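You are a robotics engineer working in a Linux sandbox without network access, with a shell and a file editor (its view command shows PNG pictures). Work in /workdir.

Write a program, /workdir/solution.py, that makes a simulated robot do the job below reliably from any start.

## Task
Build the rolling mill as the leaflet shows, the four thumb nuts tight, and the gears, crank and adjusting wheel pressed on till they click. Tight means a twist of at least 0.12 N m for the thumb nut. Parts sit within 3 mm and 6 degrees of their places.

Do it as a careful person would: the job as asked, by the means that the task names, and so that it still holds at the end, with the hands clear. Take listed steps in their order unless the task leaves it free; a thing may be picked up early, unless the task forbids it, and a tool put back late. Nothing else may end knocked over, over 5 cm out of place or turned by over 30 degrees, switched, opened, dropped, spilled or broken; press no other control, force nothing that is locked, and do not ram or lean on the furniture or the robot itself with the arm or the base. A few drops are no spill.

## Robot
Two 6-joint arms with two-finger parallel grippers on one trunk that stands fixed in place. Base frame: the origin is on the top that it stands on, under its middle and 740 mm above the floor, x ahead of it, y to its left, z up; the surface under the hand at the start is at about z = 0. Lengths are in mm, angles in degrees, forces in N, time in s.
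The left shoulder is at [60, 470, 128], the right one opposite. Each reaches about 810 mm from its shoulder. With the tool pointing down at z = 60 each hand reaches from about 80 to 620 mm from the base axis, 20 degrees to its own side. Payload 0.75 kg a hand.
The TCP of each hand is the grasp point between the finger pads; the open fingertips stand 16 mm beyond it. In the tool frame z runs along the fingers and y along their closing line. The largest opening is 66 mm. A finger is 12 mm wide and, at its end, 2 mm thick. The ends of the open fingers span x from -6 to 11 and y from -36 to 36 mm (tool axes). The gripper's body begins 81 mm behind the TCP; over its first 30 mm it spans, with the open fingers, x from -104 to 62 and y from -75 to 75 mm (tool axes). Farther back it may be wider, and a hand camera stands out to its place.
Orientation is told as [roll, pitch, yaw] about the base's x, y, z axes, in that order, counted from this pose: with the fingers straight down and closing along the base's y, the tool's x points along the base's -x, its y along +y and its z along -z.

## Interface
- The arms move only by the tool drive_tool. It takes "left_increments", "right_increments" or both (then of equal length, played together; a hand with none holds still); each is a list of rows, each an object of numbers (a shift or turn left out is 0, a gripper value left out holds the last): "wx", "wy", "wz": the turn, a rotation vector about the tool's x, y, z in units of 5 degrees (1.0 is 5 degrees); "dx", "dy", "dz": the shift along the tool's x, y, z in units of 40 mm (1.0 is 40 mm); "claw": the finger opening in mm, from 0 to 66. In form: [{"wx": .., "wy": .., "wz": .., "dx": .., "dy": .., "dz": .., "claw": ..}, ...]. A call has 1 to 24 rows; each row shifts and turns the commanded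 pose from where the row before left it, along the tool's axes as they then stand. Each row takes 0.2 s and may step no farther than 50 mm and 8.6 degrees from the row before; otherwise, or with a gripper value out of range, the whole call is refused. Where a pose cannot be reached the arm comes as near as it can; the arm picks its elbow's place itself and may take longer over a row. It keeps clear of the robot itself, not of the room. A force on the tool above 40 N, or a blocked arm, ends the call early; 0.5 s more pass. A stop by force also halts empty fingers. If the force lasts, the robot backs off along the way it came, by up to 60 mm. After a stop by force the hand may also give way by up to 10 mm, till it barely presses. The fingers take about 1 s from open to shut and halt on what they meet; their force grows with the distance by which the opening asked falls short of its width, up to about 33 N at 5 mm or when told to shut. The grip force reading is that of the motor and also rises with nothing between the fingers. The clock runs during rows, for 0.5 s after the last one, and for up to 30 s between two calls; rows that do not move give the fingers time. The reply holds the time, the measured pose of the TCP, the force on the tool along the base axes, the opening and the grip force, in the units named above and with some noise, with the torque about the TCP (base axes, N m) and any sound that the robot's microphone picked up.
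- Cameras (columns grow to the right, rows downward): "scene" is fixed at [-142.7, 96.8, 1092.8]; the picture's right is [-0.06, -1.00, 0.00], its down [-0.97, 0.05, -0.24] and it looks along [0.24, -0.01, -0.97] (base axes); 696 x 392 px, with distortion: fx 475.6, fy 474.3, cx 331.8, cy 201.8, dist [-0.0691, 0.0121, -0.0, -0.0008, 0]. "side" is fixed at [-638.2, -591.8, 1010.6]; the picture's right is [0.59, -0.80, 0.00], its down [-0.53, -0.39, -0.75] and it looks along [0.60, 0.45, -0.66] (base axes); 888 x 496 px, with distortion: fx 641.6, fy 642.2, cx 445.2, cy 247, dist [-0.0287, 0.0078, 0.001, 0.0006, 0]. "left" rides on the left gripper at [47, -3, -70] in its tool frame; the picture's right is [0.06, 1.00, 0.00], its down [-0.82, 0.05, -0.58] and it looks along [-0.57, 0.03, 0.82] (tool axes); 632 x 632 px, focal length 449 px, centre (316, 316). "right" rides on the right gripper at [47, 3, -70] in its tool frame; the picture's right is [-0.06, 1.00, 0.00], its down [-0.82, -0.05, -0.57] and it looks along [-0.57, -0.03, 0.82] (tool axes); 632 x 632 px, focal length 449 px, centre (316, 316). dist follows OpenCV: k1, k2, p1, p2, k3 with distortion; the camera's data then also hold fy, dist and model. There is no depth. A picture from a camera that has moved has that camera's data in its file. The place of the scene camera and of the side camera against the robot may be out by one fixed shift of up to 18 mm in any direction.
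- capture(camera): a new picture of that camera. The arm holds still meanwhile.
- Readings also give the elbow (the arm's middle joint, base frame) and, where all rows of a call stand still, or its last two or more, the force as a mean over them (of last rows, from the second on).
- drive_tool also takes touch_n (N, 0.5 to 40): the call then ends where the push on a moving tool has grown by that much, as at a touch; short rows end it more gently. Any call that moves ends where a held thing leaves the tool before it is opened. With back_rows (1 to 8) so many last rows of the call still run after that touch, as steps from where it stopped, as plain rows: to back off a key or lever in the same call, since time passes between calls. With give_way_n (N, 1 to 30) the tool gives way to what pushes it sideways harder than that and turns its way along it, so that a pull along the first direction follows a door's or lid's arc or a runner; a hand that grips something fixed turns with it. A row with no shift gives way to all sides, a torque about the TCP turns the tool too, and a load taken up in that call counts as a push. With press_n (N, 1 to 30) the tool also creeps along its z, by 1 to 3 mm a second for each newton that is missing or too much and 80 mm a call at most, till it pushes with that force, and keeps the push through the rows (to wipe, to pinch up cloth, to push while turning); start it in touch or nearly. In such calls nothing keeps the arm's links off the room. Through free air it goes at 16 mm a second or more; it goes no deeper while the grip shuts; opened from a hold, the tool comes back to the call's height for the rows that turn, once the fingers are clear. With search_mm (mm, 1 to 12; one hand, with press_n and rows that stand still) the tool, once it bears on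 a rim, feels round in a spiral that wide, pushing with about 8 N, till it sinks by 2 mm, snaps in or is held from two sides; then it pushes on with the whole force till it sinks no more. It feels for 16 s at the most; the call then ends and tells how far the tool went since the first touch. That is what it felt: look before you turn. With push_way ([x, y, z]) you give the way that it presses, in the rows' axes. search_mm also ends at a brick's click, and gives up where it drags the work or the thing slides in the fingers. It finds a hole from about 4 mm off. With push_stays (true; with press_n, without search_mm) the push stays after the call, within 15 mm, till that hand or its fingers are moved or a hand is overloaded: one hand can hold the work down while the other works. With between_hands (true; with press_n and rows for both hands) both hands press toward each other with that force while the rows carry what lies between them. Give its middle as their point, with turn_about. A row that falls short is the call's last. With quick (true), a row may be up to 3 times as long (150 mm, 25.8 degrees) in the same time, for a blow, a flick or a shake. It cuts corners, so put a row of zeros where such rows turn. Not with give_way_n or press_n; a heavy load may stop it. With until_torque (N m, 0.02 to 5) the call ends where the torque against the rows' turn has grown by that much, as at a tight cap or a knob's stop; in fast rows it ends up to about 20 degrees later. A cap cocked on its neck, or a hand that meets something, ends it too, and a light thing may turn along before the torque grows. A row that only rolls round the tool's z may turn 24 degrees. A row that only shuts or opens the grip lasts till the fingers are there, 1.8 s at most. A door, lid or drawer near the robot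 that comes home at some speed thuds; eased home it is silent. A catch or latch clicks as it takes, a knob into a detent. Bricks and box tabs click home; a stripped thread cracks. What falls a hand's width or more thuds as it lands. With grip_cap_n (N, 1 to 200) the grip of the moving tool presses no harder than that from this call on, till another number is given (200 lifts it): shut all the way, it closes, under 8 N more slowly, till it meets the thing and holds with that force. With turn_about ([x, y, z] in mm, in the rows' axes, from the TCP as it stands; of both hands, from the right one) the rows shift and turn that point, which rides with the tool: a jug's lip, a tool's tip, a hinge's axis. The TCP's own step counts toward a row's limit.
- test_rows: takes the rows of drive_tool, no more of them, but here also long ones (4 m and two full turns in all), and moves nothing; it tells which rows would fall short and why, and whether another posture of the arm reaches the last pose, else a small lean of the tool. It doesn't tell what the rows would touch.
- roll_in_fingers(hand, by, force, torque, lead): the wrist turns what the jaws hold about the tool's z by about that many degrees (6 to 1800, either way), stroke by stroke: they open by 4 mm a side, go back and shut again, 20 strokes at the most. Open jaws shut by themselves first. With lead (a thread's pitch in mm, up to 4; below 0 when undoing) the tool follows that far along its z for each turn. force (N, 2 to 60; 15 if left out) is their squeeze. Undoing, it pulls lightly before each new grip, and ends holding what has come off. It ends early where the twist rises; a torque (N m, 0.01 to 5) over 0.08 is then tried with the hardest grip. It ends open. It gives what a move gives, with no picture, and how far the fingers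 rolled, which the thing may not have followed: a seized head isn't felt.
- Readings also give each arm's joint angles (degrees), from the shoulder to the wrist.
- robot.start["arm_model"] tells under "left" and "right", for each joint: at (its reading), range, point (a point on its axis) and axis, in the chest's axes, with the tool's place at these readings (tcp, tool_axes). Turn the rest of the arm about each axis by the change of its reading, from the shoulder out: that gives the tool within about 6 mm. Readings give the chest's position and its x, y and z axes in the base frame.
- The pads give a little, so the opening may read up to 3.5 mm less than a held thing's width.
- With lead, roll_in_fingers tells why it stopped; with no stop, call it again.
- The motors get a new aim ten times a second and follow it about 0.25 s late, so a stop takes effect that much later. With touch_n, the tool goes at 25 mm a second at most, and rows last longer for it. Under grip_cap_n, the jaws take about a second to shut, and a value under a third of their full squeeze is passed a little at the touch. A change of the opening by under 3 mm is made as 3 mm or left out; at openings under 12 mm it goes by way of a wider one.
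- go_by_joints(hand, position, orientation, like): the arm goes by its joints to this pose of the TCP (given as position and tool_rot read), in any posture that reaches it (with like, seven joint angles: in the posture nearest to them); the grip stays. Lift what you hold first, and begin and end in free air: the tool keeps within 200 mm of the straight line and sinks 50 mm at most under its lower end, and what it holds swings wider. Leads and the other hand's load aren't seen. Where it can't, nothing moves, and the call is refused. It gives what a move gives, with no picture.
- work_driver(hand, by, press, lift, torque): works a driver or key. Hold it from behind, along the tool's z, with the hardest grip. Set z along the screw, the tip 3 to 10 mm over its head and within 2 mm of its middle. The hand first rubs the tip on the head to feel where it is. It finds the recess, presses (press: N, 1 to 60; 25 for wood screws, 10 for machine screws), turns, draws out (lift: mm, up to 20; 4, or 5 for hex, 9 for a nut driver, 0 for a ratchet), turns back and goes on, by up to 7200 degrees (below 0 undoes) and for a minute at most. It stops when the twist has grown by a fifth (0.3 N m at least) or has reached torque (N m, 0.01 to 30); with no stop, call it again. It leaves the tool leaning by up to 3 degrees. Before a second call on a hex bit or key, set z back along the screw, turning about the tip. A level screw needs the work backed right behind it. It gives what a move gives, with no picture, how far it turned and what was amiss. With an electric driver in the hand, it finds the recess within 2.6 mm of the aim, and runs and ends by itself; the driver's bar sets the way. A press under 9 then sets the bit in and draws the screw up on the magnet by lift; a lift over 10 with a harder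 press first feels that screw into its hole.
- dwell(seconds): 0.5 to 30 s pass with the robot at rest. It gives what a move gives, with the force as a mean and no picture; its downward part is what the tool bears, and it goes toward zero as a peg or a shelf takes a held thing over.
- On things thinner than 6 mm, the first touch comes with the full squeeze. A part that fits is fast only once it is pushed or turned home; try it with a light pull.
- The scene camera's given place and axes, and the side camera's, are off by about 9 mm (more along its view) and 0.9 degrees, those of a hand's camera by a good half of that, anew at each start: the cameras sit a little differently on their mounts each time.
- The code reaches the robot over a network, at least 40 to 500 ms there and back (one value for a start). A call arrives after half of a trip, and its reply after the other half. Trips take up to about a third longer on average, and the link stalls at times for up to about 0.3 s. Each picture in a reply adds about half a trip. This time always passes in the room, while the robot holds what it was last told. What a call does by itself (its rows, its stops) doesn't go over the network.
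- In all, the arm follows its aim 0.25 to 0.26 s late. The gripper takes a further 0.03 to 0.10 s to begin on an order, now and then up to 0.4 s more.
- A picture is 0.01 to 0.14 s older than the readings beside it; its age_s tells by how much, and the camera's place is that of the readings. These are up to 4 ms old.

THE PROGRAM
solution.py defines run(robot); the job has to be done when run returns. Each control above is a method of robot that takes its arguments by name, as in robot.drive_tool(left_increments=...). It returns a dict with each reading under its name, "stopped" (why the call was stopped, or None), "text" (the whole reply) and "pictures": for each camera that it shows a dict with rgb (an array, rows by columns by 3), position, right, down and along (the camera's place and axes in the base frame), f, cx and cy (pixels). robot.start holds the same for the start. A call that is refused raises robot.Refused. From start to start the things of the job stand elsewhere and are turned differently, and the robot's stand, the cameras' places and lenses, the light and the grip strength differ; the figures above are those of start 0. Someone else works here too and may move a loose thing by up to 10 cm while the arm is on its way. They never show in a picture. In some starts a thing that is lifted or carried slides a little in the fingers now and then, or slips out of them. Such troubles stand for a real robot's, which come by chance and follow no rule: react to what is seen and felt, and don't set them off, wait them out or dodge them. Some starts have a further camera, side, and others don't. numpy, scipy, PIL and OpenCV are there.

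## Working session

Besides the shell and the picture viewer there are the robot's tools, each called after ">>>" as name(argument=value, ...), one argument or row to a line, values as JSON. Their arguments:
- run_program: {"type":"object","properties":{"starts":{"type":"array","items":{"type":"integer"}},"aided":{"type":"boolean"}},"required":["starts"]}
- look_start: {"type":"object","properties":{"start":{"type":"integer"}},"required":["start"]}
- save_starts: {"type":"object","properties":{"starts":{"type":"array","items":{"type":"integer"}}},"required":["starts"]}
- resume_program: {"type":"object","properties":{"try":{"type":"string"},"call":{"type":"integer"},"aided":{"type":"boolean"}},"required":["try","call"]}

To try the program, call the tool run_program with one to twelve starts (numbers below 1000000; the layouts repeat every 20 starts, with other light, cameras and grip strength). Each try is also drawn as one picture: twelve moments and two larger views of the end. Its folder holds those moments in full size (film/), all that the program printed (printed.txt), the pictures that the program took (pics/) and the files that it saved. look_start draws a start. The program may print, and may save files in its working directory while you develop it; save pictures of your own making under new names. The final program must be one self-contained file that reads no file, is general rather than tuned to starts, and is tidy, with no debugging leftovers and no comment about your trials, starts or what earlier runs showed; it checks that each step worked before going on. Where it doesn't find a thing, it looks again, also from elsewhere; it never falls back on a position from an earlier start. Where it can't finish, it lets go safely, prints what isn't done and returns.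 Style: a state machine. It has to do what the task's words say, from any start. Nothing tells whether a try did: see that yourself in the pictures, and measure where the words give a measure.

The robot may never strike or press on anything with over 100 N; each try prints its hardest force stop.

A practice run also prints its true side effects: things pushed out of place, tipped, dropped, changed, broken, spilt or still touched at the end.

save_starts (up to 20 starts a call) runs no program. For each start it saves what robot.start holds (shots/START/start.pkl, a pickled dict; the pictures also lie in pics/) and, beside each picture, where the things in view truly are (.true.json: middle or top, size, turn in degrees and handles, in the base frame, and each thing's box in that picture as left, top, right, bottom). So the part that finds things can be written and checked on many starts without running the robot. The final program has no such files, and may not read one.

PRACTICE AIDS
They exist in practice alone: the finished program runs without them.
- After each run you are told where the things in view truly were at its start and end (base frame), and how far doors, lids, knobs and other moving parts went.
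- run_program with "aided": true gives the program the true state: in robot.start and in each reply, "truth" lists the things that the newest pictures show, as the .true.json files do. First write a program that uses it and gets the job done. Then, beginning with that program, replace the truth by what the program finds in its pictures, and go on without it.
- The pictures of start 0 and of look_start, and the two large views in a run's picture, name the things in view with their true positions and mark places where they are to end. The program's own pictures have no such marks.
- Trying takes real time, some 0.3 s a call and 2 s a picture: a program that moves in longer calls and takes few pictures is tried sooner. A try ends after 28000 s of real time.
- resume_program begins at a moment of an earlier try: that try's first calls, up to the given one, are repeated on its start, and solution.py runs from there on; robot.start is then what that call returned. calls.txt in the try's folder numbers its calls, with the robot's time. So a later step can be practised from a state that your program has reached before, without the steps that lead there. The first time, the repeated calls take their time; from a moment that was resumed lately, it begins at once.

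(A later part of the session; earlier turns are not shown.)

>>> run_program(
  starts=[60,61,63,68,69,72,74,77,64,66,75,78],
)

```text
start 60: the program ran to its end; ended at 2064 s after 1189 calls; force stops 0; side effects: none; picture: runs/030_start60/film.png
truly, at the start (base frame, mm): mill frame middle [129.0, 60.0, 73.0], turned -80.0 degrees; bottom bearing middle [68.0, 297.0, 16.0], turned -90.0 degrees; bottom bearing middle [153.0, 297.0, 16.0], turned -90.0 degrees; spacer bearing middle [68.0, 245.0, 23.0], turned -90.0 degrees; spacer bearing middle [153.0, 245.0, 23.0], turned -90.0 degrees; pressure block middle [67.0, 193.0, 17.0], turned -90.0 degrees; pressure block middle [152.0, 193.0, 17.0], turned -90.0 degrees; plain roller middle [210.0, -248.0, 22.0], turned -5.0 degrees; grooved roller middle [276.0, -246.0, 22.0], turned -5.0 degrees; yoke middle [234.0, 244.0, 22.0], turned -90.0 degrees; thumb nut middle [36.0, -149.0, 13.0], turned -95.0 degrees; thumb nut middle [31.0, -201.0, 13.0], turned -95.0 degrees; thumb nut middle [26.0, -252.0, 13.0], turned -95.0 degrees; thumb nut middle [21.0, -304.0, 13.0], turned -95.0 degrees; gear middle [151.0, -163.0, 13.0], turned -95.0 degrees; gear middle [145.0, -229.0, 13.0], turned -95.0 degrees
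truly, at the end (base frame, mm): mill frame middle [129.0, 60.0, 73.0], turned -80.0 degrees; bottom bearing middle [122.0, 100.0, 60.0], turned 100.0 degrees; bottom bearing middle [137.0, 21.0, 60.0], turned -80.0 degrees; spacer bearing middle [122.0, 100.0, 87.0], turned 100.0 degrees; spacer bearing middle [137.0, 21.0, 87.0], turned -80.0 degrees; pressure block middle [136.0, 21.0, 114.0], turned -80.0 degrees; pressure block middle [122.0, 100.0, 114.0], turned -80.0 degrees; plain roller middle [132.0, 47.0, 70.0], turned 11.0 degrees; grooved roller middle [130.0, 55.0, 103.0], turned 10.0 degrees; yoke middle [129.0, 59.0, 140.0], turned -80.0 degrees; thumb nut middle [115.0, 17.0, 144.0], turned 63.0 degrees; thumb nut middle [100.0, 95.0, 144.0], turned -57.0 degrees; thumb nut middle [144.0, 103.0, 144.0], turned -72.0 degrees; thumb nut middle [158.0, 25.0, 144.0], turned 18.0 degrees; gear middle [140.0, 4.0, 103.0], turned -170.0 degrees; gear middle [139.0, 4.0, 70.0], turned 11.0 degrees
Setback in reach: the gear is not where it was
The rolling mill is built.
real 4328 s, 1189 calls

start 61: the program ran to its end; ended at 1876 s after 1164 calls; force stops 0; side effects: none; picture: runs/030_start61/film.png
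truly, at the start (base frame, mm): mill frame middle [203.0, 16.0, 73.0], turned -117.0 degrees; bottom bearing middle [55.0, 284.0, 16.0], turned -82.0 degrees; bottom bearing middle [139.0, 296.0, 16.0], turned -82.0 degrees; spacer bearing middle [62.0, 232.0, 23.0], turned -82.0 degrees; spacer bearing middle [146.0, 244.0, 23.0], turned -82.0 degrees; pressure block middle [70.0, 181.0, 17.0], turned -82.0 degrees; pressure block middle [154.0, 193.0, 17.0], turned -82.0 degrees; plain roller middle [213.0, -228.0, 22.0], turned 1.0 degrees; grooved roller middle [278.0, -218.0, 22.0], turned 1.0 degrees; yoke middle [227.0, 256.0, 22.0], turned -82.0 degrees; thumb nut middle [29.0, -148.0, 13.0], turned -89.0 degrees; thumb nut middle [30.0, -200.0, 13.0], turned -89.0 degrees; thumb nut middle [31.0, -252.0, 13.0], turned -89.0 degrees; thumb nut middle [32.0, -304.0, 13.0], turned -89.0 degrees; gear middle [145.0, -150.0, 13.0], turned -89.0 degrees; gear middle [146.0, -216.0, 13.0], turned -89.0 degrees
truly, at the end (base frame, mm): mill frame middle [203.0, 17.0, 73.0], turned -118.0 degrees; bottom bearing middle [222.0, 53.0, 60.0], turned 62.0 degrees; bottom bearing middle [184.0, -18.0, 60.0], turned -118.0 degrees; spacer bearing middle [222.0, 53.0, 87.0], turned 62.0 degrees; spacer bearing middle [184.0, -18.0, 87.0], turned -118.0 degrees; pressure block middle [184.0, -18.0, 114.0], turned 62.0 degrees; pressure block middle [222.0, 53.0, 114.0], turned -118.0 degrees; plain roller middle [197.0, 5.0, 70.0], turned -28.0 degrees; grooved roller middle [201.0, 13.0, 103.0], turned -28.0 degrees; yoke middle [203.0, 17.0, 140.0], turned -118.0 degrees; thumb nut middle [204.0, -29.0, 144.0], turned 53.0 degrees; thumb nut middle [241.0, 42.0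, 144.0], turned -167.0 degrees; thumb nut middle [165.0, -8.0, 144.0], turned 29.0 degrees; thumb nut middle [202.0, 63.0, 144.0], turned 162.0 degrees; gear middle [176.0, -33.0, 103.0], turned -28.0 degrees; gear middle [176.0, -33.0, 70.0], turned -28.0 degrees
The rolling mill is built.
real 4184 s, 1164 calls

start 63: the program ran to its end; ended at 1959 s after 1199 calls; force stops 0; side effects: none; picture: runs/030_start63/film.png
truly, at the start (base frame, mm): mill frame middle [154.0, 36.0, 73.0], turned -103.0 degrees; bottom bearing middle [73.0, 296.0, 16.0], turned -96.0 degrees; bottom bearing middle [158.0, 287.0, 16.0], turned -96.0 degrees; spacer bearing middle [67.0, 244.0, 23.0], turned -96.0 degrees; spacer bearing middle [152.0, 235.0, 23.0], turned -96.0 degrees; pressure block middle [62.0, 193.0, 17.0], turned -96.0 degrees; pressure block middle [146.0, 183.0, 17.0], turned -96.0 degrees; plain roller middle [196.0, -239.0, 22.0], turned 4.0 degrees; grooved roller middle [261.0, -226.0, 22.0], turned 4.0 degrees; yoke middle [232.0, 226.0, 22.0], turned -96.0 degrees; thumb nut middle [9.0, -168.0, 13.0], turned -86.0 degrees; thumb nut middle [12.0, -219.0, 13.0], turned -86.0 degrees; thumb nut middle [15.0, -271.0, 13.0], turned -86.0 degrees; thumb nut middle [19.0, -323.0, 13.0], turned -86.0 degrees; gear middle [125.0, -164.0, 13.0], turned -86.0 degrees; gear middle [129.0, -230.0, 13.0], turned -86.0 degrees
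truly, at the end (base frame, mm): mill frame middle [154.0, 36.0, 73.0], turned -103.0 degrees; bottom bearing middle [163.0, 75.0, 60.0], turned -103.0 degrees; bottom bearing middle [145.0, -4.0, 60.0], turned -103.0 degrees; spacer bearing middle [163.0, 75.0, 87.0], turned -103.0 degrees; spacer bearing middle [145.0, -3.0, 87.0], turned -103.0 degrees; pressure block middle [163.0, 75.0, 114.0], turned -103.0 degrees; pressure block middle [145.0, -3.0, 114.0], turned -103.0 degrees; plain roller middle [151.0, 23.0, 70.0], turned -13.0 degrees; grooved roller middle [153.0, 31.0, 103.0], turned -13.0 degrees; yoke middle [154.0, 35.0, 140.0], turned -103.0 degrees; thumb nut middle [124.0, 1.0, 144.0], turned -80.0 degrees; thumb nut middle [142.0, 80.0, 144.0], turned 10.0 degrees; thumb nut middle [184.0, 70.0, 144.0], turned -49.0 degrees; thumb nut middle [167.0, -8.0, 144.0], turned 9.0 degrees; gear middle [142.0, -20.0, 103.0], turned -13.0 degrees; gear middle [141.0, -20.0, 70.0], turned -13.0 degrees
The rolling mill is built.
real 4315 s, 1199 calls

start 68: the program ran to its end; ended at 1973 s after 1214 calls; force stops 0; side effects: none; picture: runs/030_start68/film.png
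truly, at the start (base frame, mm): mill frame middle [173.0, 8.0, 73.0], turned -94.0 degrees; bottom bearing middle [84.0, 275.0, 16.0], turned -80.0 degrees; bottom bearing middle [168.0, 291.0, 16.0], turned -80.0 degrees; spacer bearing middle [94.0, 224.0, 23.0], turned -80.0 degrees; spacer bearing middle [177.0, 240.0, 23.0], turned -80.0 degrees; pressure block middle [103.0, 173.0, 17.0], turned -80.0 degrees; pressure block middle [187.0, 189.0, 17.0], turned -80.0 degrees; plain roller middle [216.0, -234.0, 22.0], turned 3.0 degrees; grooved roller middle [280.0, -222.0, 22.0], turned 3.0 degrees; yoke middle [257.0, 254.0, 22.0], turned -80.0 degrees; thumb nut middle [29.0, -160.0, 13.0], turned -87.0 degrees; thumb nut middle [31.0, -212.0, 13.0], turned -87.0 degrees; thumb nut middle [34.0, -264.0, 13.0], turned -87.0 degrees; thumb nut middle [37.0, -316.0, 13.0], turned -87.0 degrees; gear middle [145.0, -158.0, 13.0], turned -87.0 degrees; gear middle [148.0, -224.0, 13.0], turned -87.0 degrees
truly, at the end (base frame, mm): mill frame middle [173.0, 9.0, 73.0], turned -94.0 degrees; bottom bearing middle [176.0, 50.0, 60.0], turned -94.0 degrees; bottom bearing middle [170.0, -30.0, 60.0], turned -94.0 degrees; spacer bearing middle [176.0, 50.0, 87.0], turned 86.0 degrees; spacer bearing middle [170.0, -31.0, 87.0], turned -94.0 degrees; pressure block middle [176.0, 50.0, 114.0], turned 86.0 degrees; pressure block middle [170.0, -31.0, 114.0], turned -94.0 degrees; plain roller middle [172.0, -4.0, 70.0], turned -4.0 degrees; grooved roller middle [172.0, 4.0, 103.0], turned -4.0 degrees; yoke middle [173.0, 9.0, 140.0], turned -94.0 degrees; thumb nut middle [148.0, -29.0, 144.0], turned 7.0 degrees; thumb nut middle [197.0, 48.0, 144.0],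 turned -72.0 degrees; thumb nut middle [154.0, 51.0, 144.0], turned -25.0 degrees; thumb nut middle [192.0, -32.0, 144.0], turned 39.0 degrees; gear middle [169.0, -47.0, 103.0], turned -4.0 degrees; gear middle [169.0, -47.0, 70.0], turned -4.0 degrees
Setback in reach: the thumb nut is not where it was
The rolling mill is built.
real 4350 s, 1214 calls

start 69: the program ran to its end; ended at 1189 s after 686 calls; force stops 0; side effects: none; picture: runs/030_start69/film.png
truly, at the start (base frame, mm): mill frame middle [188.0, 47.0, 73.0], turned -114.0 degrees; bottom bearing middle [59.0, 295.0, 16.0], turned -90.0 degrees; bottom bearing middle [144.0, 296.0, 16.0], turned -90.0 degrees; spacer bearing middle [59.0, 243.0, 23.0], turned -90.0 degrees; spacer bearing middle [144.0, 244.0, 23.0], turned -90.0 degrees; pressure block middle [59.0, 191.0, 17.0], turned -90.0 degrees; pressure block middle [144.0, 192.0, 17.0], turned -90.0 degrees; plain roller middle [204.0, -255.0, 22.0], turned -9.0 degrees; grooved roller middle [270.0, -256.0, 22.0], turned -9.0 degrees; yoke middle [225.0, 244.0, 22.0], turned -90.0 degrees; thumb nut middle [36.0, -145.0, 13.0], turned -99.0 degrees; thumb nut middle [28.0, -196.0, 13.0], turned -99.0 degrees; thumb nut middle [20.0, -247.0, 13.0], turned -99.0 degrees; thumb nut middle [12.0, -299.0, 13.0], turned -99.0 degrees; gear middle [150.0, -166.0, 13.0], turned -99.0 degrees; gear middle [140.0, -232.0, 13.0], turned -99.0 degrees
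truly, at the end (base frame, mm): mill frame middle [188.0, 47.0, 73.0], turned -114.0 degrees; bottom bearing middle [204.0, 84.0, 60.0], turned -114.0 degrees; bottom bearing middle [171.0, 11.0, 60.0], turned -114.0 degrees; spacer bearing middle [204.0, 84.0, 87.0], turned 66.0 degrees; spacer bearing middle [171.0, 11.0, 87.0], turned 66.0 degrees; pressure block middle [204.0, 83.0, 120.0], turned -114.0 degrees; pressure block middle [171.0, 11.0, 114.0], turned -114.0 degrees; plain roller middle [181.0, 34.0, 70.0], turned -24.0 degrees; grooved roller middle [185.0, 42.0, 103.0], turned -24.0 degrees; yoke middle [225.0, 244.0, 22.0], turned -90.0 degrees; thumb nut middle [36.0, -145.0, 13.0], turned -99.0 degrees; thumb nut middle [28.0, -196.0, 13.0], turned -99.0 degrees; thumb nut middle [20.0, -247.0, 13.0], turned -99.0 degrees; thumb nut middle [12.0, -299.0, 13.0], turned -99.0 degrees; gear middle [150.0, -166.0, 13.0], turned -99.0 degrees; gear middle [140.0, -232.0, 13.0], turned -99.0 degrees
Setback in carry: the left arm was stopped: stopped in row 6 (left hand): the held thing left the tool; the commanded pose is now the measured one
Setback in insert: the pressure block is held up on its way in
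Setback in check: the pressure block is not home
Setback in check: the pressure block is not home
Setback in check: the pressure block is not home
Setback in check: the pressure block is not home
Setback in check: the pressure block is not home
Setback in check: the pressure block is not home
Setback in check: the pressure block is not home
Setback in check: the pressure block is not home
Not done: pressure block, yoke, thumb nut, thumb nut, thumb nut, thumb nut, gear, gear, crank, adjusting wheel
real 2645 s, 686 calls

start 72: the program ran to its end; ended at 2560 s after 1419 calls; force stops 0; side effects: none; picture: runs/030_start72/film.png
truly, at the start (base frame, mm): mill frame middle [172.0, 46.0, 73.0], turned -116.0 degrees; bottom bearing middle [67.0, 297.0, 16.0], turned -85.0 degrees; bottom bearing middle [152.0, 304.0, 16.0], turned -85.0 degrees; spacer bearing middle [71.0, 245.0, 23.0], turned -85.0 degrees; spacer bearing middle [156.0, 252.0, 23.0], turned -85.0 degrees; pressure block middle [76.0, 193.0, 17.0], turned -85.0 degrees; pressure block middle [160.0, 200.0, 17.0], turned -85.0 degrees; plain roller middle [186.0, -246.0, 22.0], turned 0.0 degrees; grooved roller middle [251.0, -238.0, 22.0], turned 0.0 degrees; yoke middle [237.0, 259.0, 22.0], turned -85.0 degrees; thumb nut middle [4.0, -162.0, 13.0], turned -90.0 degrees; thumb nut middle [3.0, -214.0, 13.0], turned -90.0 degrees; thumb nut middle [3.0, -266.0, 13.0], turned -90.0 degrees; thumb nut middle [3.0, -318.0, 13.0], turned -90.0 degrees; gear middle [120.0, -166.0, 13.0], turned -90.0 degrees; gear middle [119.0, -232.0, 13.0], turned -90.0 degrees
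truly, at the end (base frame, mm): mill frame middle [172.0, 47.0, 73.0], turned -116.0 degrees; bottom bearing middle [190.0, 83.0, 60.0], turned -116.0 degrees; bottom bearing middle [155.0, 10.0, 60.0], turned -116.0 degrees; spacer bearing middle [190.0, 83.0, 87.0], turned 64.0 degrees; spacer bearing middle [155.0, 11.0, 87.0], turned -115.0 degrees; pressure block middle [190.0, 83.0, 114.0], turned 64.0 degrees; pressure block middle [155.0, 11.0, 114.0], turned -115.0 degrees; plain roller middle [167.0, 35.0, 70.0], turned -26.0 degrees; grooved roller middle [170.0, 42.0, 103.0], turned -26.0 degrees; yoke middle [172.0, 46.0, 140.0], turned -116.0 degrees; thumb nut middle [210.0, 73.0, 144.0], turned 71.0 degrees; thumb nut middle [170.0, 92.0, 144.0], turned -50.0 degrees; thumb nut middle [135.0, 20.0, 144.0], turned 26.0 degrees; thumb nut middle [175.0, 1.0, 144.0], turned 27.0 degrees; gear middle [148.0, -4.0, 103.0], turned 154.0 degrees; gear middle [148.0, -4.0, 70.0], turned -26.0 degrees
Setback in check: the plain roller is not home
Setback in check: the plain roller is not home
Setback in insert: the thumb nut is held up on its way in
Setback in wriggle: the gear sticks on its shaft
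Setback in reach: the adjusting wheel is not where it was
The rolling mill is built.
real 5291 s, 1419 calls

start 74: the program ran to its end; ended at 2719 s after 1354 calls; force stops 0; side effects: none; picture: runs/030_start74/film.png
truly, at the start (base frame, mm): mill frame middle [189.0, 14.0, 73.0], turned -68.0 degrees; bottom bearing middle [61.0, 280.0, 16.0], turned -76.0 degrees; bottom bearing middle [143.0, 300.0, 16.0], turned -76.0 degrees; spacer bearing middle [73.0, 229.0, 23.0], turned -76.0 degrees; spacer bearing middle [156.0, 250.0, 23.0], turned -76.0 degrees; pressure block middle [86.0, 179.0, 17.0], turned -76.0 degrees; pressure block middle [168.0, 199.0, 17.0], turned -76.0 degrees; plain roller middle [210.0, -232.0, 22.0], turned -2.0 degrees; grooved roller middle [276.0, -226.0, 22.0], turned -2.0 degrees; yoke middle [234.0, 269.0, 22.0], turned -76.0 degrees; thumb nut middle [30.0, -143.0, 13.0], turned -92.0 degrees; thumb nut middle [29.0, -195.0, 13.0], turned -92.0 degrees; thumb nut middle [27.0, -247.0, 13.0], turned -92.0 degrees; thumb nut middle [25.0, -299.0, 13.0], turned -92.0 degrees; gear middle [146.0, -151.0, 13.0], turned -92.0 degrees; gear middle [144.0, -217.0, 13.0], turned -92.0 degrees
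truly, at the end (base frame, mm): mill frame middle [189.0, 14.0, 73.0], turned -69.0 degrees; bottom bearing middle [204.0, -24.0, 60.0], turned -68.0 degrees; bottom bearing middle [174.0, 51.0, 60.0], turned 111.0 degrees; spacer bearing middle [204.0, -24.0, 87.0], turned -68.0 degrees; spacer bearing middle [174.0, 51.0, 87.0], turned -69.0 degrees; pressure block middle [204.0, -23.0, 114.0], turned -68.0 degrees; pressure block middle [174.0, 51.0, 114.0], turned 111.0 degrees; plain roller middle [194.0, 1.0, 70.0], turned 22.0 degrees; grooved roller middle [191.0, 9.0, 103.0], turned 22.0 degrees; yoke middle [189.0, 14.0, 140.0], turned -69.0 degrees; thumb nut middle [224.0, -16.0, 144.0], turned 59.0 degrees; thumb nut middle [154.0, 43.0, 144.0], turned -1.0 degrees; thumb nut middle [195.0, 59.0, 144.0], turned -13.0 degrees; thumb nut middle [183.0, -32.0, 144.0], turned 14.0 degrees; gear middle [210.0, -39.0, 103.0], turned -158.0 degrees; gear middle [210.0, -39.0, 70.0], turned 22.0 degrees
Setback in press: the gear does not click
Setback in choose: there is no gear within reach
Setback in choose: there is no gear within reach
Setback in choose: there is no gear within reach
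Setback in choose: there is no gear within reach
Setback in choose: there is no gear within reach
Setback in choose: there is no gear within reach
Setback in choose: there is no gear within reach
Setback in choose: there is no gear within reach
Not done: gear, crank, adjusting wheel
real 5115 s, 1354 calls

start 77: the program ran to its end; ended at 1326 s after 657 calls; force stops 0; side effects: none; picture: runs/030_start77/film.png
truly, at the start (base frame, mm): mill frame middle [141.0, 29.0, 73.0], turned -95.0 degrees; bottom bearing middle [98.0, 302.0, 16.0], turned -94.0 degrees; bottom bearing middle [182.0, 296.0, 16.0], turned -94.0 degrees; spacer bearing middle [94.0, 250.0, 23.0], turned -94.0 degrees; spacer bearing middle [179.0, 244.0, 23.0], turned -94.0 degrees; pressure block middle [90.0, 198.0, 17.0], turned -94.0 degrees; pressure block middle [175.0, 192.0, 17.0], turned -94.0 degrees; plain roller middle [206.0, -224.0, 22.0], turned 3.0 degrees; grooved roller middle [270.0, -212.0, 22.0], turned 3.0 degrees; yoke middle [260.0, 238.0, 22.0], turned -94.0 degrees; thumb nut middle [19.0, -151.0, 13.0], turned -87.0 degrees; thumb nut middle [22.0, -203.0, 13.0], turned -87.0 degrees; thumb nut middle [24.0, -255.0, 13.0], turned -87.0 degrees; thumb nut middle [27.0, -307.0, 13.0], turned -87.0 degrees; gear middle [135.0, -149.0, 13.0], turned -87.0 degrees; gear middle [138.0, -215.0, 13.0], turned -87.0 degrees
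truly, at the end (base frame, mm): mill frame middle [141.0, 30.0, 73.0], turned -95.0 degrees; bottom bearing middle [137.0, -10.0, 60.0], turned -95.0 degrees; bottom bearing middle [145.0, 70.0, 60.0], turned -95.0 degrees; spacer bearing middle [145.0, 70.0, 87.0], turned -95.0 degrees; spacer bearing middle [137.0, -10.0, 87.0], turned -95.0 degrees; pressure block middle [145.0, 70.0, 114.0], turned -95.0 degrees; pressure block middle [138.0, -10.0, 114.0], turned 85.0 degrees; plain roller middle [139.0, 14.0, 70.0], turned -5.0 degrees; grooved roller middle [140.0, 22.0, 103.0], turned -5.0 degrees; yoke middle [141.0, 30.0, 140.0], turned -95.0 degrees; thumb nut middle [18.0, -150.0, 13.0], turned -76.0 degrees; thumb nut middle [47.0, -149.0, 13.0], turned -82.0 degrees; thumb nut middle [138.0, 8.0, 143.0], turned 174.0 degrees; thumb nut middle [26.0, -306.0, 13.0], turned -88.0 degrees; gear middle [135.0, -148.0, 13.0], turned -87.0 degrees; gear middle [138.0, -214.0, 13.0], turned -87.0 degrees
Setback in grasp: the thumb nut is not between the fingers
Setback in carry: the right arm was stopped: stopped in row 6 (right hand): the held thing left the tool; the commanded pose is now the measured one
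Setback in align: something is in the right hand's way
Setback in align: something is in the right hand's way
Setback in align: something is in the right hand's way
Setback in align: something is in the right hand's way
Setback in align: something is in the right hand's way
Setback in align: something is in the right hand's way
Setback in align: something is in the right hand's way
Not done: thumb nut, thumb nut, thumb nut, thumb nut, gear, gear, crank, adjusting wheel
real 2673 s, 657 calls

start 64: the program ran to its end; ended at 2716 s after 1857 calls; force stops 0; side effects: none; picture: runs/030_start64/film.png
truly, at the start (base frame, mm): mill frame middle [131.0, 22.0, 73.0], turned -70.0 degrees; bottom bearing middle [91.0, 281.0, 16.0], turned -88.0 degrees; bottom bearing middle [176.0, 284.0, 16.0], turned -88.0 degrees; spacer bearing middle [93.0, 229.0, 23.0], turned -88.0 degrees; spacer bearing middle [178.0, 232.0, 23.0], turned -88.0 degrees; pressure block middle [95.0, 177.0, 17.0], turned -88.0 degrees; pressure block middle [180.0, 180.0, 17.0], turned -88.0 degrees; plain roller middle [215.0, -223.0, 22.0], turned 3.0 degrees; grooved roller middle [280.0, -211.0, 22.0], turned 3.0 degrees; yoke middle [259.0, 236.0, 22.0], turned -88.0 degrees; thumb nut middle [28.0, -148.0, 13.0], turned -87.0 degrees; thumb nut middle [31.0, -200.0, 13.0], turned -87.0 degrees; thumb nut middle [33.0, -252.0, 13.0], turned -87.0 degrees; thumb nut middle [36.0, -304.0, 13.0], turned -87.0 degrees; gear middle [144.0, -147.0, 13.0], turned -87.0 degrees; gear middle [148.0, -213.0, 13.0], turned -87.0 degrees
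truly, at the end (base frame, mm): mill frame middle [131.0, 23.0, 73.0], turned -70.0 degrees; bottom bearing middle [117.0, 61.0, 60.0], turned -70.0 degrees; bottom bearing middle [145.0, -15.0, 60.0], turned 110.0 degrees; spacer bearing middle [117.0, 61.0, 87.0], turned -70.0 degrees; spacer bearing middle [145.0, -15.0, 87.0], turned -70.0 degrees; pressure block middle [145.0, -15.0, 114.0], turned 110.0 degrees; pressure block middle [118.0, 61.0, 114.0], turned -70.0 degrees; plain roller middle [136.0, 10.0, 70.0], turned 20.0 degrees; grooved roller middle [133.0, 18.0, 103.0], turned 20.0 degrees; yoke middle [131.0, 22.0, 140.0], turned -70.0 degrees; thumb nut middle [165.0, -8.0, 144.0], turned 72.0 degrees; thumb nut middle [97.0, 53.0, 144.0], turned -2.0 degrees; thumb nut middle [138.0, 68.0, 144.0], turned -28.0 degrees; thumb nut middle [124.0, -22.0, 144.0], turned 10.0 degrees; gear middle [151.0, -31.0, 103.0], turned 20.0 degrees; gear middle [151.0, -31.0, 70.0], turned 20.0 degrees
Setback in insert: the bottom bearing is held up on its way in
Setback in insert: the bottom bearing is held up on its way in
Setback in insert: the bottom bearing is held up on its way in
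Setback in insert: the bottom bearing is held up on its way in
Setback in insert: the bottom bearing is held up on its way in
Setback in insert: the bottom bearing is held up on its way in
Setback in insert: the bottom bearing is held up on its way in
Setback in insert: the bottom bearing is held up on its way in
Setback in insert: the pressure block is held up on its way in
Setback in insert: the pressure block is held up on its way in
Setback in insert: the pressure block is held up on its way in
Setback in insert: the pressure block is held up on its way in
Setback in insert: the pressure block is held up on its way in
The rolling mill is built.
real 6318 s, 1857 calls

start 66: the program ran to its end; ended at 1484 s after 274 calls; force stops 0; side effects: none; picture: runs/030_start66/film.png
truly, at the start (base frame, mm): mill frame middle [169.0, -2.0, 73.0], turned -61.0 degrees; bottom bearing middle [70.0, 294.0, 16.0], turned -103.0 degrees; bottom bearing middle [153.0, 275.0, 16.0], turned -103.0 degrees; spacer bearing middle [58.0, 243.0, 23.0], turned -103.0 degrees; spacer bearing middle [141.0, 224.0, 23.0], turned -103.0 degrees; pressure block middle [47.0, 192.0, 17.0], turned -103.0 degrees; pressure block middle [130.0, 174.0, 17.0], turned -103.0 degrees; plain roller middle [216.0, -251.0, 22.0], turned -3.0 degrees; grooved roller middle [282.0, -246.0, 22.0], turned -3.0 degrees; yoke middle [220.0, 207.0, 22.0], turned -103.0 degrees; thumb nut middle [38.0, -158.0, 13.0], turned -93.0 degrees; thumb nut middle [35.0, -210.0, 13.0], turned -93.0 degrees; thumb nut middle [33.0, -262.0, 13.0], turned -93.0 degrees; thumb nut middle [30.0, -314.0, 13.0], turned -93.0 degrees; gear middle [154.0, -169.0, 13.0], turned -93.0 degrees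; gear middle [150.0, -235.0, 13.0], turned -93.0 degrees
truly, at the end (base frame, mm): mill frame middle [169.0, -2.0, 73.0], turned -61.0 degrees; bottom bearing middle [189.0, -37.0, 60.0], turned 119.0 degrees; bottom bearing middle [179.0, 248.0, 15.0], turned 125.0 degrees; spacer bearing middle [58.0, 243.0, 23.0], turned -103.0 degrees; spacer bearing middle [141.0, 224.0, 23.0], turned -102.0 degrees; pressure block middle [47.0, 192.0, 17.0], turned -103.0 degrees; pressure block middle [130.0, 174.0, 17.0], turned -103.0 degrees; plain roller middle [216.0, -251.0, 22.0], turned -3.0 degrees; grooved roller middle [282.0, -246.0, 22.0], turned -3.0 degrees; yoke middle [220.0, 207.0, 22.0], turned -103.0 degrees; thumb nut middle [38.0, -158.0, 13.0], turned -93.0 degrees; thumb nut middle [35.0, -210.0, 13.0], turned -93.0 degrees; thumb nut middle [33.0, -262.0, 13.0], turned -93.0 degrees; thumb nut middle [30.0, -314.0, 13.0], turned -93.0 degrees; gear middle [154.0, -169.0, 13.0], turned -93.0 degrees; gear middle [150.0, -235.0, 13.0], turned -93.0 degrees
Setback in carry: the left arm was stopped: stopped in row 6 (left hand): the held thing left the tool; the commanded pose is now the measured one
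Setback in choose: there is no bottom bearing within reach
Setback in choose: there is no bottom bearing within reach
Setback in choose: there is no bottom bearing within reach
Setback in choose: there is no bottom bearing within reach
Setback in choose: there is no bottom bearing within reach
Setback in choose: there is no bottom bearing within reach
Setback in choose: there is no bottom bearing within reach
Setback in choose: there is no bottom bearing within reach
Setback in choose: there is no bottom bearing within reach
Not done: bottom bearing, plain roller, spacer bearing, spacer bearing, grooved roller, pressure block, pressure block, yoke, thumb nut, thumb nut, thumb nut, thumb nut, gear, gear, crank, adjusting wheel
real 2511 s, 274 calls

start 75: the program ran to its end; ended at 2653 s after 1285 calls; force stops 0; side effects: none; picture: runs/030_start75/film.png
truly, at the start (base frame, mm): mill frame middle [134.0, 11.0, 73.0], turned -88.0 degrees; bottom bearing middle [58.0, 293.0, 16.0], turned -87.0 degrees; bottom bearing middle [143.0, 297.0, 16.0], turned -87.0 degrees; spacer bearing middle [61.0, 241.0, 23.0], turned -87.0 degrees; spacer bearing middle [146.0, 245.0, 23.0], turned -87.0 degrees; pressure block middle [63.0, 189.0, 17.0], turned -87.0 degrees; pressure block middle [148.0, 193.0, 17.0], turned -87.0 degrees; plain roller middle [192.0, -231.0, 22.0], turned 6.0 degrees; grooved roller middle [255.0, -217.0, 22.0], turned 6.0 degrees; yoke middle [226.0, 249.0, 22.0], turned -87.0 degrees; thumb nut middle [1.0, -166.0, 13.0], turned -84.0 degrees; thumb nut middle [6.0, -218.0, 13.0], turned -84.0 degrees; thumb nut middle [12.0, -270.0, 13.0], turned -84.0 degrees; thumb nut middle [17.0, -322.0, 13.0], turned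 -84.0 degrees; gear middle [117.0, -159.0, 13.0], turned -84.0 degrees; gear middle [124.0, -225.0, 13.0], turned -84.0 degrees
truly, at the end (base frame, mm): mill frame middle [135.0, 11.0, 73.0], turned -88.0 degrees; bottom bearing middle [133.0, 52.0, 60.0], turned 92.0 degrees; bottom bearing middle [136.0, -29.0, 60.0], turned -88.0 degrees; spacer bearing middle [133.0, 52.0, 87.0], turned 92.0 degrees; spacer bearing middle [136.0, -29.0, 87.0], turned -88.0 degrees; pressure block middle [133.0, 52.0, 114.0], turned -88.0 degrees; pressure block middle [136.0, -29.0, 114.0], turned 92.0 degrees; plain roller middle [135.0, -2.0, 70.0], turned 2.0 degrees; grooved roller middle [135.0, 6.0, 103.0], turned 2.0 degrees; yoke middle [134.0, 11.0, 140.0], turned -88.0 degrees; thumb nut middle [158.0, -28.0, 144.0], turned 27.0 degrees; thumb nut middle [155.0, 52.0, 144.0], turned -35.0 degrees; thumb nut middle [111.0, 50.0, 144.0], turned -50.0 degrees; thumb nut middle [114.0, -30.0, 144.0], turned -67.0 degrees; gear middle [137.0, -46.0, 103.0], turned -178.0 degrees; gear middle [137.0, -46.0, 70.0], turned 2.0 degrees
Setback in reach: the gear is not where it was
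The rolling mill is built.
real 5249 s, 1285 calls

start 78: the program ran to its end; ended at 2480 s after 1272 calls; force stops 0; side effects: none; picture: runs/030_start78/film.png
truly, at the start (base frame, mm): mill frame middle [202.0, 39.0, 73.0], turned -115.0 degrees; bottom bearing middle [60.0, 303.0, 16.0], turned -94.0 degrees; bottom bearing middle [145.0, 297.0, 16.0], turned -94.0 degrees; spacer bearing middle [57.0, 251.0, 23.0], turned -94.0 degrees; spacer bearing middle [141.0, 245.0, 23.0], turned -94.0 degrees; pressure block middle [53.0, 199.0, 17.0], turned -94.0 degrees; pressure block middle [138.0, 193.0, 17.0], turned -94.0 degrees; plain roller middle [197.0, -234.0, 22.0], turned 3.0 degrees; grooved roller middle [261.0, -222.0, 22.0], turned 3.0 degrees; yoke middle [222.0, 240.0, 22.0], turned -94.0 degrees; thumb nut middle [10.0, -160.0, 13.0], turned -87.0 degrees; thumb nut middle [12.0, -212.0, 13.0], turned -87.0 degrees; thumb nut middle [15.0, -264.0, 13.0], turned -87.0 degrees; thumb nut middle [18.0, -316.0, 13.0], turned -87.0 degrees; gear middle [126.0, -158.0, 13.0], turned -87.0 degrees; gear middle [129.0, -224.0, 13.0], turned -87.0 degrees
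truly, at the end (base frame, mm): mill frame middle [202.0, 39.0, 73.0], turned -115.0 degrees; bottom bearing middle [219.0, 75.0, 60.0], turned -115.0 degrees; bottom bearing middle [185.0, 2.0, 60.0], turned -115.0 degrees; spacer bearing middle [219.0, 76.0, 87.0], turned -115.0 degrees; spacer bearing middle [185.0, 2.0, 87.0], turned -115.0 degrees; pressure block middle [219.0, 76.0, 114.0], turned -115.0 degrees; pressure block middle [185.0, 2.0, 114.0], turned -115.0 degrees; plain roller middle [196.0, 27.0, 70.0], turned -25.0 degrees; grooved roller middle [200.0, 34.0, 103.0], turned -25.0 degrees; yoke middle [202.0, 38.0, 140.0], turned -115.0 degrees; thumb nut middle [205.0, -7.0, 144.0], turned 14.0 degrees; thumb nut middle [239.0, 66.0, 144.0], turned 16.0 degrees; thumb nut middle [199.0, 84.0, 144.0], turned 102.0 degrees; thumb nut middle [165.0, 12.0, 144.0], turned 103.0 degrees; gear middle [178.0, -13.0, 70.0], turned 155.0 degrees; gear middle [178.0, -12.0, 103.0], turned 155.0 degrees
Setback in grasp: the left arm was stopped: stopped in row 3 (left hand): the held thing left the tool; the commanded pose is now the measured one
Setback in reach: the thumb nut is not where it was
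Setback in grasp: the right arm was stopped: stopped in row 4 (right hand): the held thing left the tool; the commanded pose is now the measured one
The rolling mill is built.
real 4814 s, 1272 calls
```

```bash
cd /workdir; grep -n "SETBACK" runs/030_start69/log.txt | cut -c1-120; awk '/== reach pressure/{c++} c>=1' runs/030_start69/log.txt | grep -v "sight . \(plain\|groov\|yoke\|spacer\|bottom\|frame\|thumb\|gear\|crank\|adj\)" | cut -c1-170 | awk '/SETBACK insert/{f=1} {a[NR]=$0} f&&!g{g=NR} END{for(i=g-22;i<g+62;i++)print a[i]}'
```

```text
353:[ 294 1146] SETBACK carry pressure block Setback('the left arm was stopped: stopped in row 6 (left hand): the held t
509:[ 379 1465] SETBACK insert pressure block Setback('the pressure block is held up on its way in')
564:[ 405 1584] SETBACK check pressure block Setback('the pressure block is not home')
651:[ 452 1785] SETBACK check pressure block Setback('the pressure block is not home')
718:[ 491 1923] SETBACK check pressure block Setback('the pressure block is not home')
784:[ 529 2050] SETBACK check pressure block Setback('the pressure block is not home')
849:[ 566 2171] SETBACK check pressure block Setback('the pressure block is not home')
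916:[ 605 2307] SETBACK check pressure block Setback('the pressure block is not home')
983:[ 644 2488] SETBACK check pressure block Setback('the pressure block is not home')
1050:[ 682 2637] SETBACK check pressure block Setback('the pressure block is not home')
[ 355 1382]    sight l pressure block True 0.73  956 [ 0.41  0.11  0.29  0.01 -0.23 -0.06] alt 0.73
[ 355 1382] == carry pressure block inhand [ 0.1   0.28 -0.28 -0.23  0.01  0.06]
[ 357 1397]    travel l [202.62  81.15 201.5 ] off [ 0.58 -1.17 -0.71  0.23 -0.12  0.  ] q [69. 10. 82.  2. 87. 45.]
[ 357 1397] == align pressure block inhand [ 0.1   0.28 -0.28 -0.23  0.01  0.06]
[ 358 1400]    sight l pressure block True 0.70  962 [ 0.11  0.04  0.01 -0.15 -0.27  0.09] alt 0.69
[ 358 1401]    sight l pressure block True 0.70  767 [ 0.26  0.25  0.14  0.27 -0.58 -0.46] 
[ 361 1410]    creep l 3 off [-0.6  0.   0.6 -0.2 -0.   0. ]
[ 362 1412]    sight l pressure block True 0.69  962 [ 0.02  0.05  0.04 -0.   -0.09  0.01] alt 0.71
[ 362 1413]    sight l pressure block True 0.69  764 [ 0.34  0.11 -0.01 -0.02 -0.31 -0.24] 
[ 366 1421]    creep l 4 off [ 1.2 -1.  -0.2  0.1 -0.3  0.1]
[ 368 1427]    sight l pressure block True 0.70  962 [-0.02  0.02  0.02  0.03 -0.02  0.02] alt 0.70
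[ 368 1428]    sight l pressure block True 0.71  772 [ 0.26  0.07 -0.17 -0.01 -0.18 -0.17] 
[ 370 1433]    creep l 2 off [ 0.1 -0.3 -0.3 -0.1 -0.2 -0.1]
[ 371 1435]    sight l pressure block True 0.69  962 [-0.01 -0.01 -0.   -0.03  0.   -0.  ] alt 0.71
[ 371 1438]    sight l pressure block True 0.72  759 [ 0.2   0.1  -0.17 -0.05 -0.15 -0.11] 
[ 375 1446]    creep l 4 off [-0.3 -0.   0.4 -0.2  0.  -0.2]
[ 375 1446] == insert pressure block inhand [ 0.24  0.21 -0.33 -0.6  -0.14 -0.06] off seat [-0.28 -0.03 43.85 -0.15  0.01 -0.16]
[ 376 1448]      feed lag [-0.5  0.2  0.5  0.3  0.   0.1] dq [ 0.1 -0.2  0.4 -0.2 -0.4 -0. ] F [-0.5, -0.3, 3.7]
[ 377 1454]      feed lag [-0.6  0.1  2.8  0.3  0.1  0.2] dq [ 0.1 -0.1  0.7 -0.3 -0.7 -0.1] F [0.8, -1.8, 7.3]
[ 378 1460]      feed lag [-1.  -0.1  7.4  0.1  0.3  0.2] dq [ 0.1  0.1  1.2 -0.3 -1.3 -0.1] F [-0.1, 0.8, 12.7]
[ 379 1463]    sight l pressure block True 0.73  943 [-0.46  0.13  0.55  0.13  0.36  0.07] alt 0.73
[ 379 1465]    sight l pressure block True 0.76  649 [ 0.16  0.04 -0.06  0.02 -0.08 -0.15] 
[ 379 1465] SETBACK insert pressure block Setback('the pressure block is held up on its way in')
[ 379 1465] == recover pressure block inhand [ 0.27  0.01 -0.72 -0.25 -0.02 -0.14]
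[ 380 1474] == carry pressure block inhand [ 0.27  0.01 -0.72 -0.25 -0.02 -0.14]
[ 382 1476]    travel l [202.82  81.34 201.05] off [-0.74  0.79  0.91 -0.05  0.14 -0.22] q [69. 10. 82.  2. 87. 45.]
[ 382 1476] == align pressure block inhand [ 0.27  0.01 -0.72 -0.25 -0.02 -0.14]
[ 383 1478]    sight l pressure block True 0.73  943 [-0.08  0.08  0.14  0.1  -0.02  0.  ] alt 0.73
[ 383 1480]    sight l pressure block True 0.71  779 [ 0.06 -0.    0.04 -0.01 -0.07 -0.08] 
[ 386 1487]    creep l 3 off [-0.   0.5  1.7 -0.2  0.2 -0.1]
[ 387 1488]    sight l pressure block True 0.70  943 [-0.02  0.02  0.02  0.01  0.02 -0.02] alt 0.70
[ 387 1490]    sight l pressure block True 0.72  767 [ 0.02 -0.01  0.12 -0.03 -0.04 -0.07] 
[ 391 1497]    creep l 4 off [-0.  -1.  -0.6 -0.2 -0.2  0. ]
[ 391 1497] == insert pressure block inhand [ 0.29 -0.05 -0.83 -0.24  0.09 -0.12] off seat [-0.02 -1.05 42.79 -0.24 -0.21  0.  ]
[ 392 1499]      feed lag [ 0.5 -0.5 -0.8 -0.1 -0.1 -0. ] dq [ 0.  -0.  -0.1  0.2  0.2 -0. ] F [1.7, -3.9, 2.1]
[ 393 1506]      feed lag [ 0.5 -0.4 -2.2 -0.2 -0.1  0.1] dq [-0.1  0.  -0.4  0.2  0.5 -0.2] F [2.3, -3.5, -0.1]
[ 394 1513]      feed lag [ 0.7 -0.3  0.3 -0.   0.2  0.1] dq [ 0.2  0.2 -0.2 -0.1  0.2  0.1] F [0.7, -1.8, 0.6]
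[ 395 1521]      feed lag [ 0.6 -0.6  1.4 -0.1  0.4  0. ] dq [ 0.2  0.3 -0.2 -0.2  0.2  0.3] F [-0.6, -0.5, 2.2]
[ 396 1530]      feed lag [ 0.5 -0.7  1.3 -0.1  0.4 -0.1] dq [ 0.2  0.3 -0.2 -0.2  0.2  0.3] F [1.0, -0.3, 1.1]
[ 397 1536]      feed lag [ 0.4 -1.   1.6 -0.1  0.4  0. ] dq [ 0.3  0.3 -0.1 -0.2  0.2  0.3] F [-0.1, -0.2, 0.1]
[ 398 1543]      feed lag [ 0.3 -1.1  3.4 -0.2  0.5  0. ] dq [ 0.3  0.4  0.  -0.2  0.   0.3] F [1.4, -3.0, 9.7]
[ 399 1550]      feed lag [ 0.2 -1.1  5.8 -0.3  0.6  0. ] dq [ 0.2  0.6  0.3 -0.2 -0.2  0.3] F [0.4, -0.5, 12.1]
[ 400 1553]    sight l pressure block True 0.63  788 [-0.02 -0.05 -0.39  0.11  0.04  0.12] alt 0.62
[ 400 1554] == release pressure block inhand [ 0.23 -0.04 -0.57 -0.2   0.2  -0.24] off seat [-0.59 -0.05  6.58 -0.28  0.79  0.05]
[ 401 1571]    bear 0 F [0.8 0.8 2.4] [ 0.29 -0.7   6.62 -0.26  0.68  0.12]
[ 402 1578]    grip 28 -> 27.8 0.0 
[ 403 1580] == check pressure block 
[ 404 1581]    grip 66 -> 65.8 0.0 
[ 405 1584]    sight l pressure block True 0.73  658 [ 0.01 -0.15  0.39  0.04 -0.07 -0.1 ] 
[ 405 1584]    sight l pressure block True 0.62  751 [-0.48 -0.01  6.14 -0.8   0.04  0.23] alt 0.64
[ 405 1584] SETBACK check pressure block Setback('the pressure block is not home')
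[ 405 1584] == recover pressure block 
[ 406 1587] == search pressure block 
[ 406 1587] == choose pressure block  off seat [-0.41 -0.1   5.95 -0.77  0.01  0.23]
[ 406 1587] == reach pressure block 
[ 408 1589]    travel l [201.36  81.63 207.55] off [-0.58  0.45  0.9  -0.14  0.32 -0.28] q [69. 10. 81.  1. 88. 46.]
[ 409 1591]    sight l pressure block True 0.63  843 [-0.07  0.06  0.09 -0.12 -0.48  0.4 ] alt 0.63
[ 411 1594]    creep l 1 off [-0.   0.  -0.  -0.2 -0.3 -0.1]
[ 412 1596]    sight l pressure block True 0.61  954 [ 0.19  0.06  0.17  0.15 -0.28  0.22] alt 0.61
[ 416 1602]    creep l 4 off [ 0.2 -0.9  0.2  0.  -0.1  0.1]
[ 416 1602] == grasp pressure block 
[ 417 1607]    grip 0 -> 17.8 33.2 
[ 419 1618]    sight l pressure block True 0.70  949 [ 0.03 -0.68  2.05  0.44 -0.05  0.08] alt 0.69
[ 419 1618] == carry pressure block inhand [-0.88  0.01 -1.96 -0.05  0.44 -0.08]
[ 420 1627]    travel l [201.86  81.81 199.8 ] off [ 0.57  0.97 -0.22 -0.05 -0.    0.29] q [69. 10. 83.  1. 86. 45.]
[ 420 1627] == align pressure block inhand [-0.88  0.01 -1.96 -0.05  0.44 -0.08]
[ 421 1629]    sight l pressure block True 0.71  946 [ 0.04 -0.03  0.   -0.02 -0.17 -0.03] alt 0.71
[ 421 1630]    sight l pressure block True 0.71  774 [-0.05  0.08 -0.04 -0.01 -0.03 -0.04] 
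[ 424 1640]    creep l 3 off [ 0.2 -1.7 -0.4 -0.1 -0.   0.2]
[ 425 1642]    sight l pressure block True 0.69  950 [ 0.11 -0.1  -0.09 -0.15 -0.27 -0.07] alt 0.69
[ 425 1643]    sight l pressure block True 0.74  766 [ 0.03  0.07 -0.01 -0.04 -0.06 -0.02] 
[ 429 1652]    creep l 4 off [ 1.2 -0.4 -0.  -0.1 -0.4 -0.3]
[ 431 1656]    sight l pressure block True 0.72  947 [-0.09  0.07  0.1   0.2   0.17  0.08] alt 0.72
[ 431 1657]    sight l pressure block True 0.70  756 [ 0.13  0.01 -0.11 -0.02 -0.03 -0.03] 
[ 433 1662]    creep l 2 off [-0.7  0.1  0.7 -0.2  0.1  0.2]
[ 434 1664]    sight l pressure block True 0.70  945 [ 0.1  -0.14 -0.17 -0.22 -0.15 -0.19] alt 0.70
[ 434 1665]    sight l pressure block True 0.71  760 [-0.05 -0.04  0.12 -0.   -0.03 -0.05] 
[ 438 1674]    creep l 4 off [ 0.2 -0.7  0.5 -0.  -0.1  0. ]
[ 438 1674] == insert pressure block inhand [-0.95 -0.04 -1.85 -0.45  0.25  0.13] off seat [ 0.17 -0.75 43.93 -0.02 -0.09  0.03]
[ 439 1679]      feed lag [ 0.7 -0.3 -0.9  0.2  0.   0.2] dq [ 0.2 -0.1 -0.1 -0.1  0.  -0. ] F [1.6, -1.6, 2.6]
[ 440 1687]      feed lag [ 0.9 -0.3 -2.3  0.1  0.1  0.3] dq [ 0.2  0.  -0.5 -0.1  0.5 -0.1] F [1.4, -1.5, 1.3]
[ 441 1696]      feed lag [ 0.6 -0.4 -1.2  0.1  0.3  0.3] dq [ 0.3  0.1 -0.4 -0.3  0.4  0. ] F [1.6, -0.6, 1.1]
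[ 442 1708]      feed lag [ 0.6 -0.5 -0.9 -0.   0.3  0.3] dq [ 0.2  0.2 -0.4 -0.2  0.5 -0. ] F [0.7, -0.4, 0.9]
[ 443 1719]      feed lag [ 0.8 -0.5 -0.1  0.   0.3  0.4] dq [ 0.3  0.2 -0.3 -0.2  0.3 -0.1] F [1.0, -0.7, 1.6]
```

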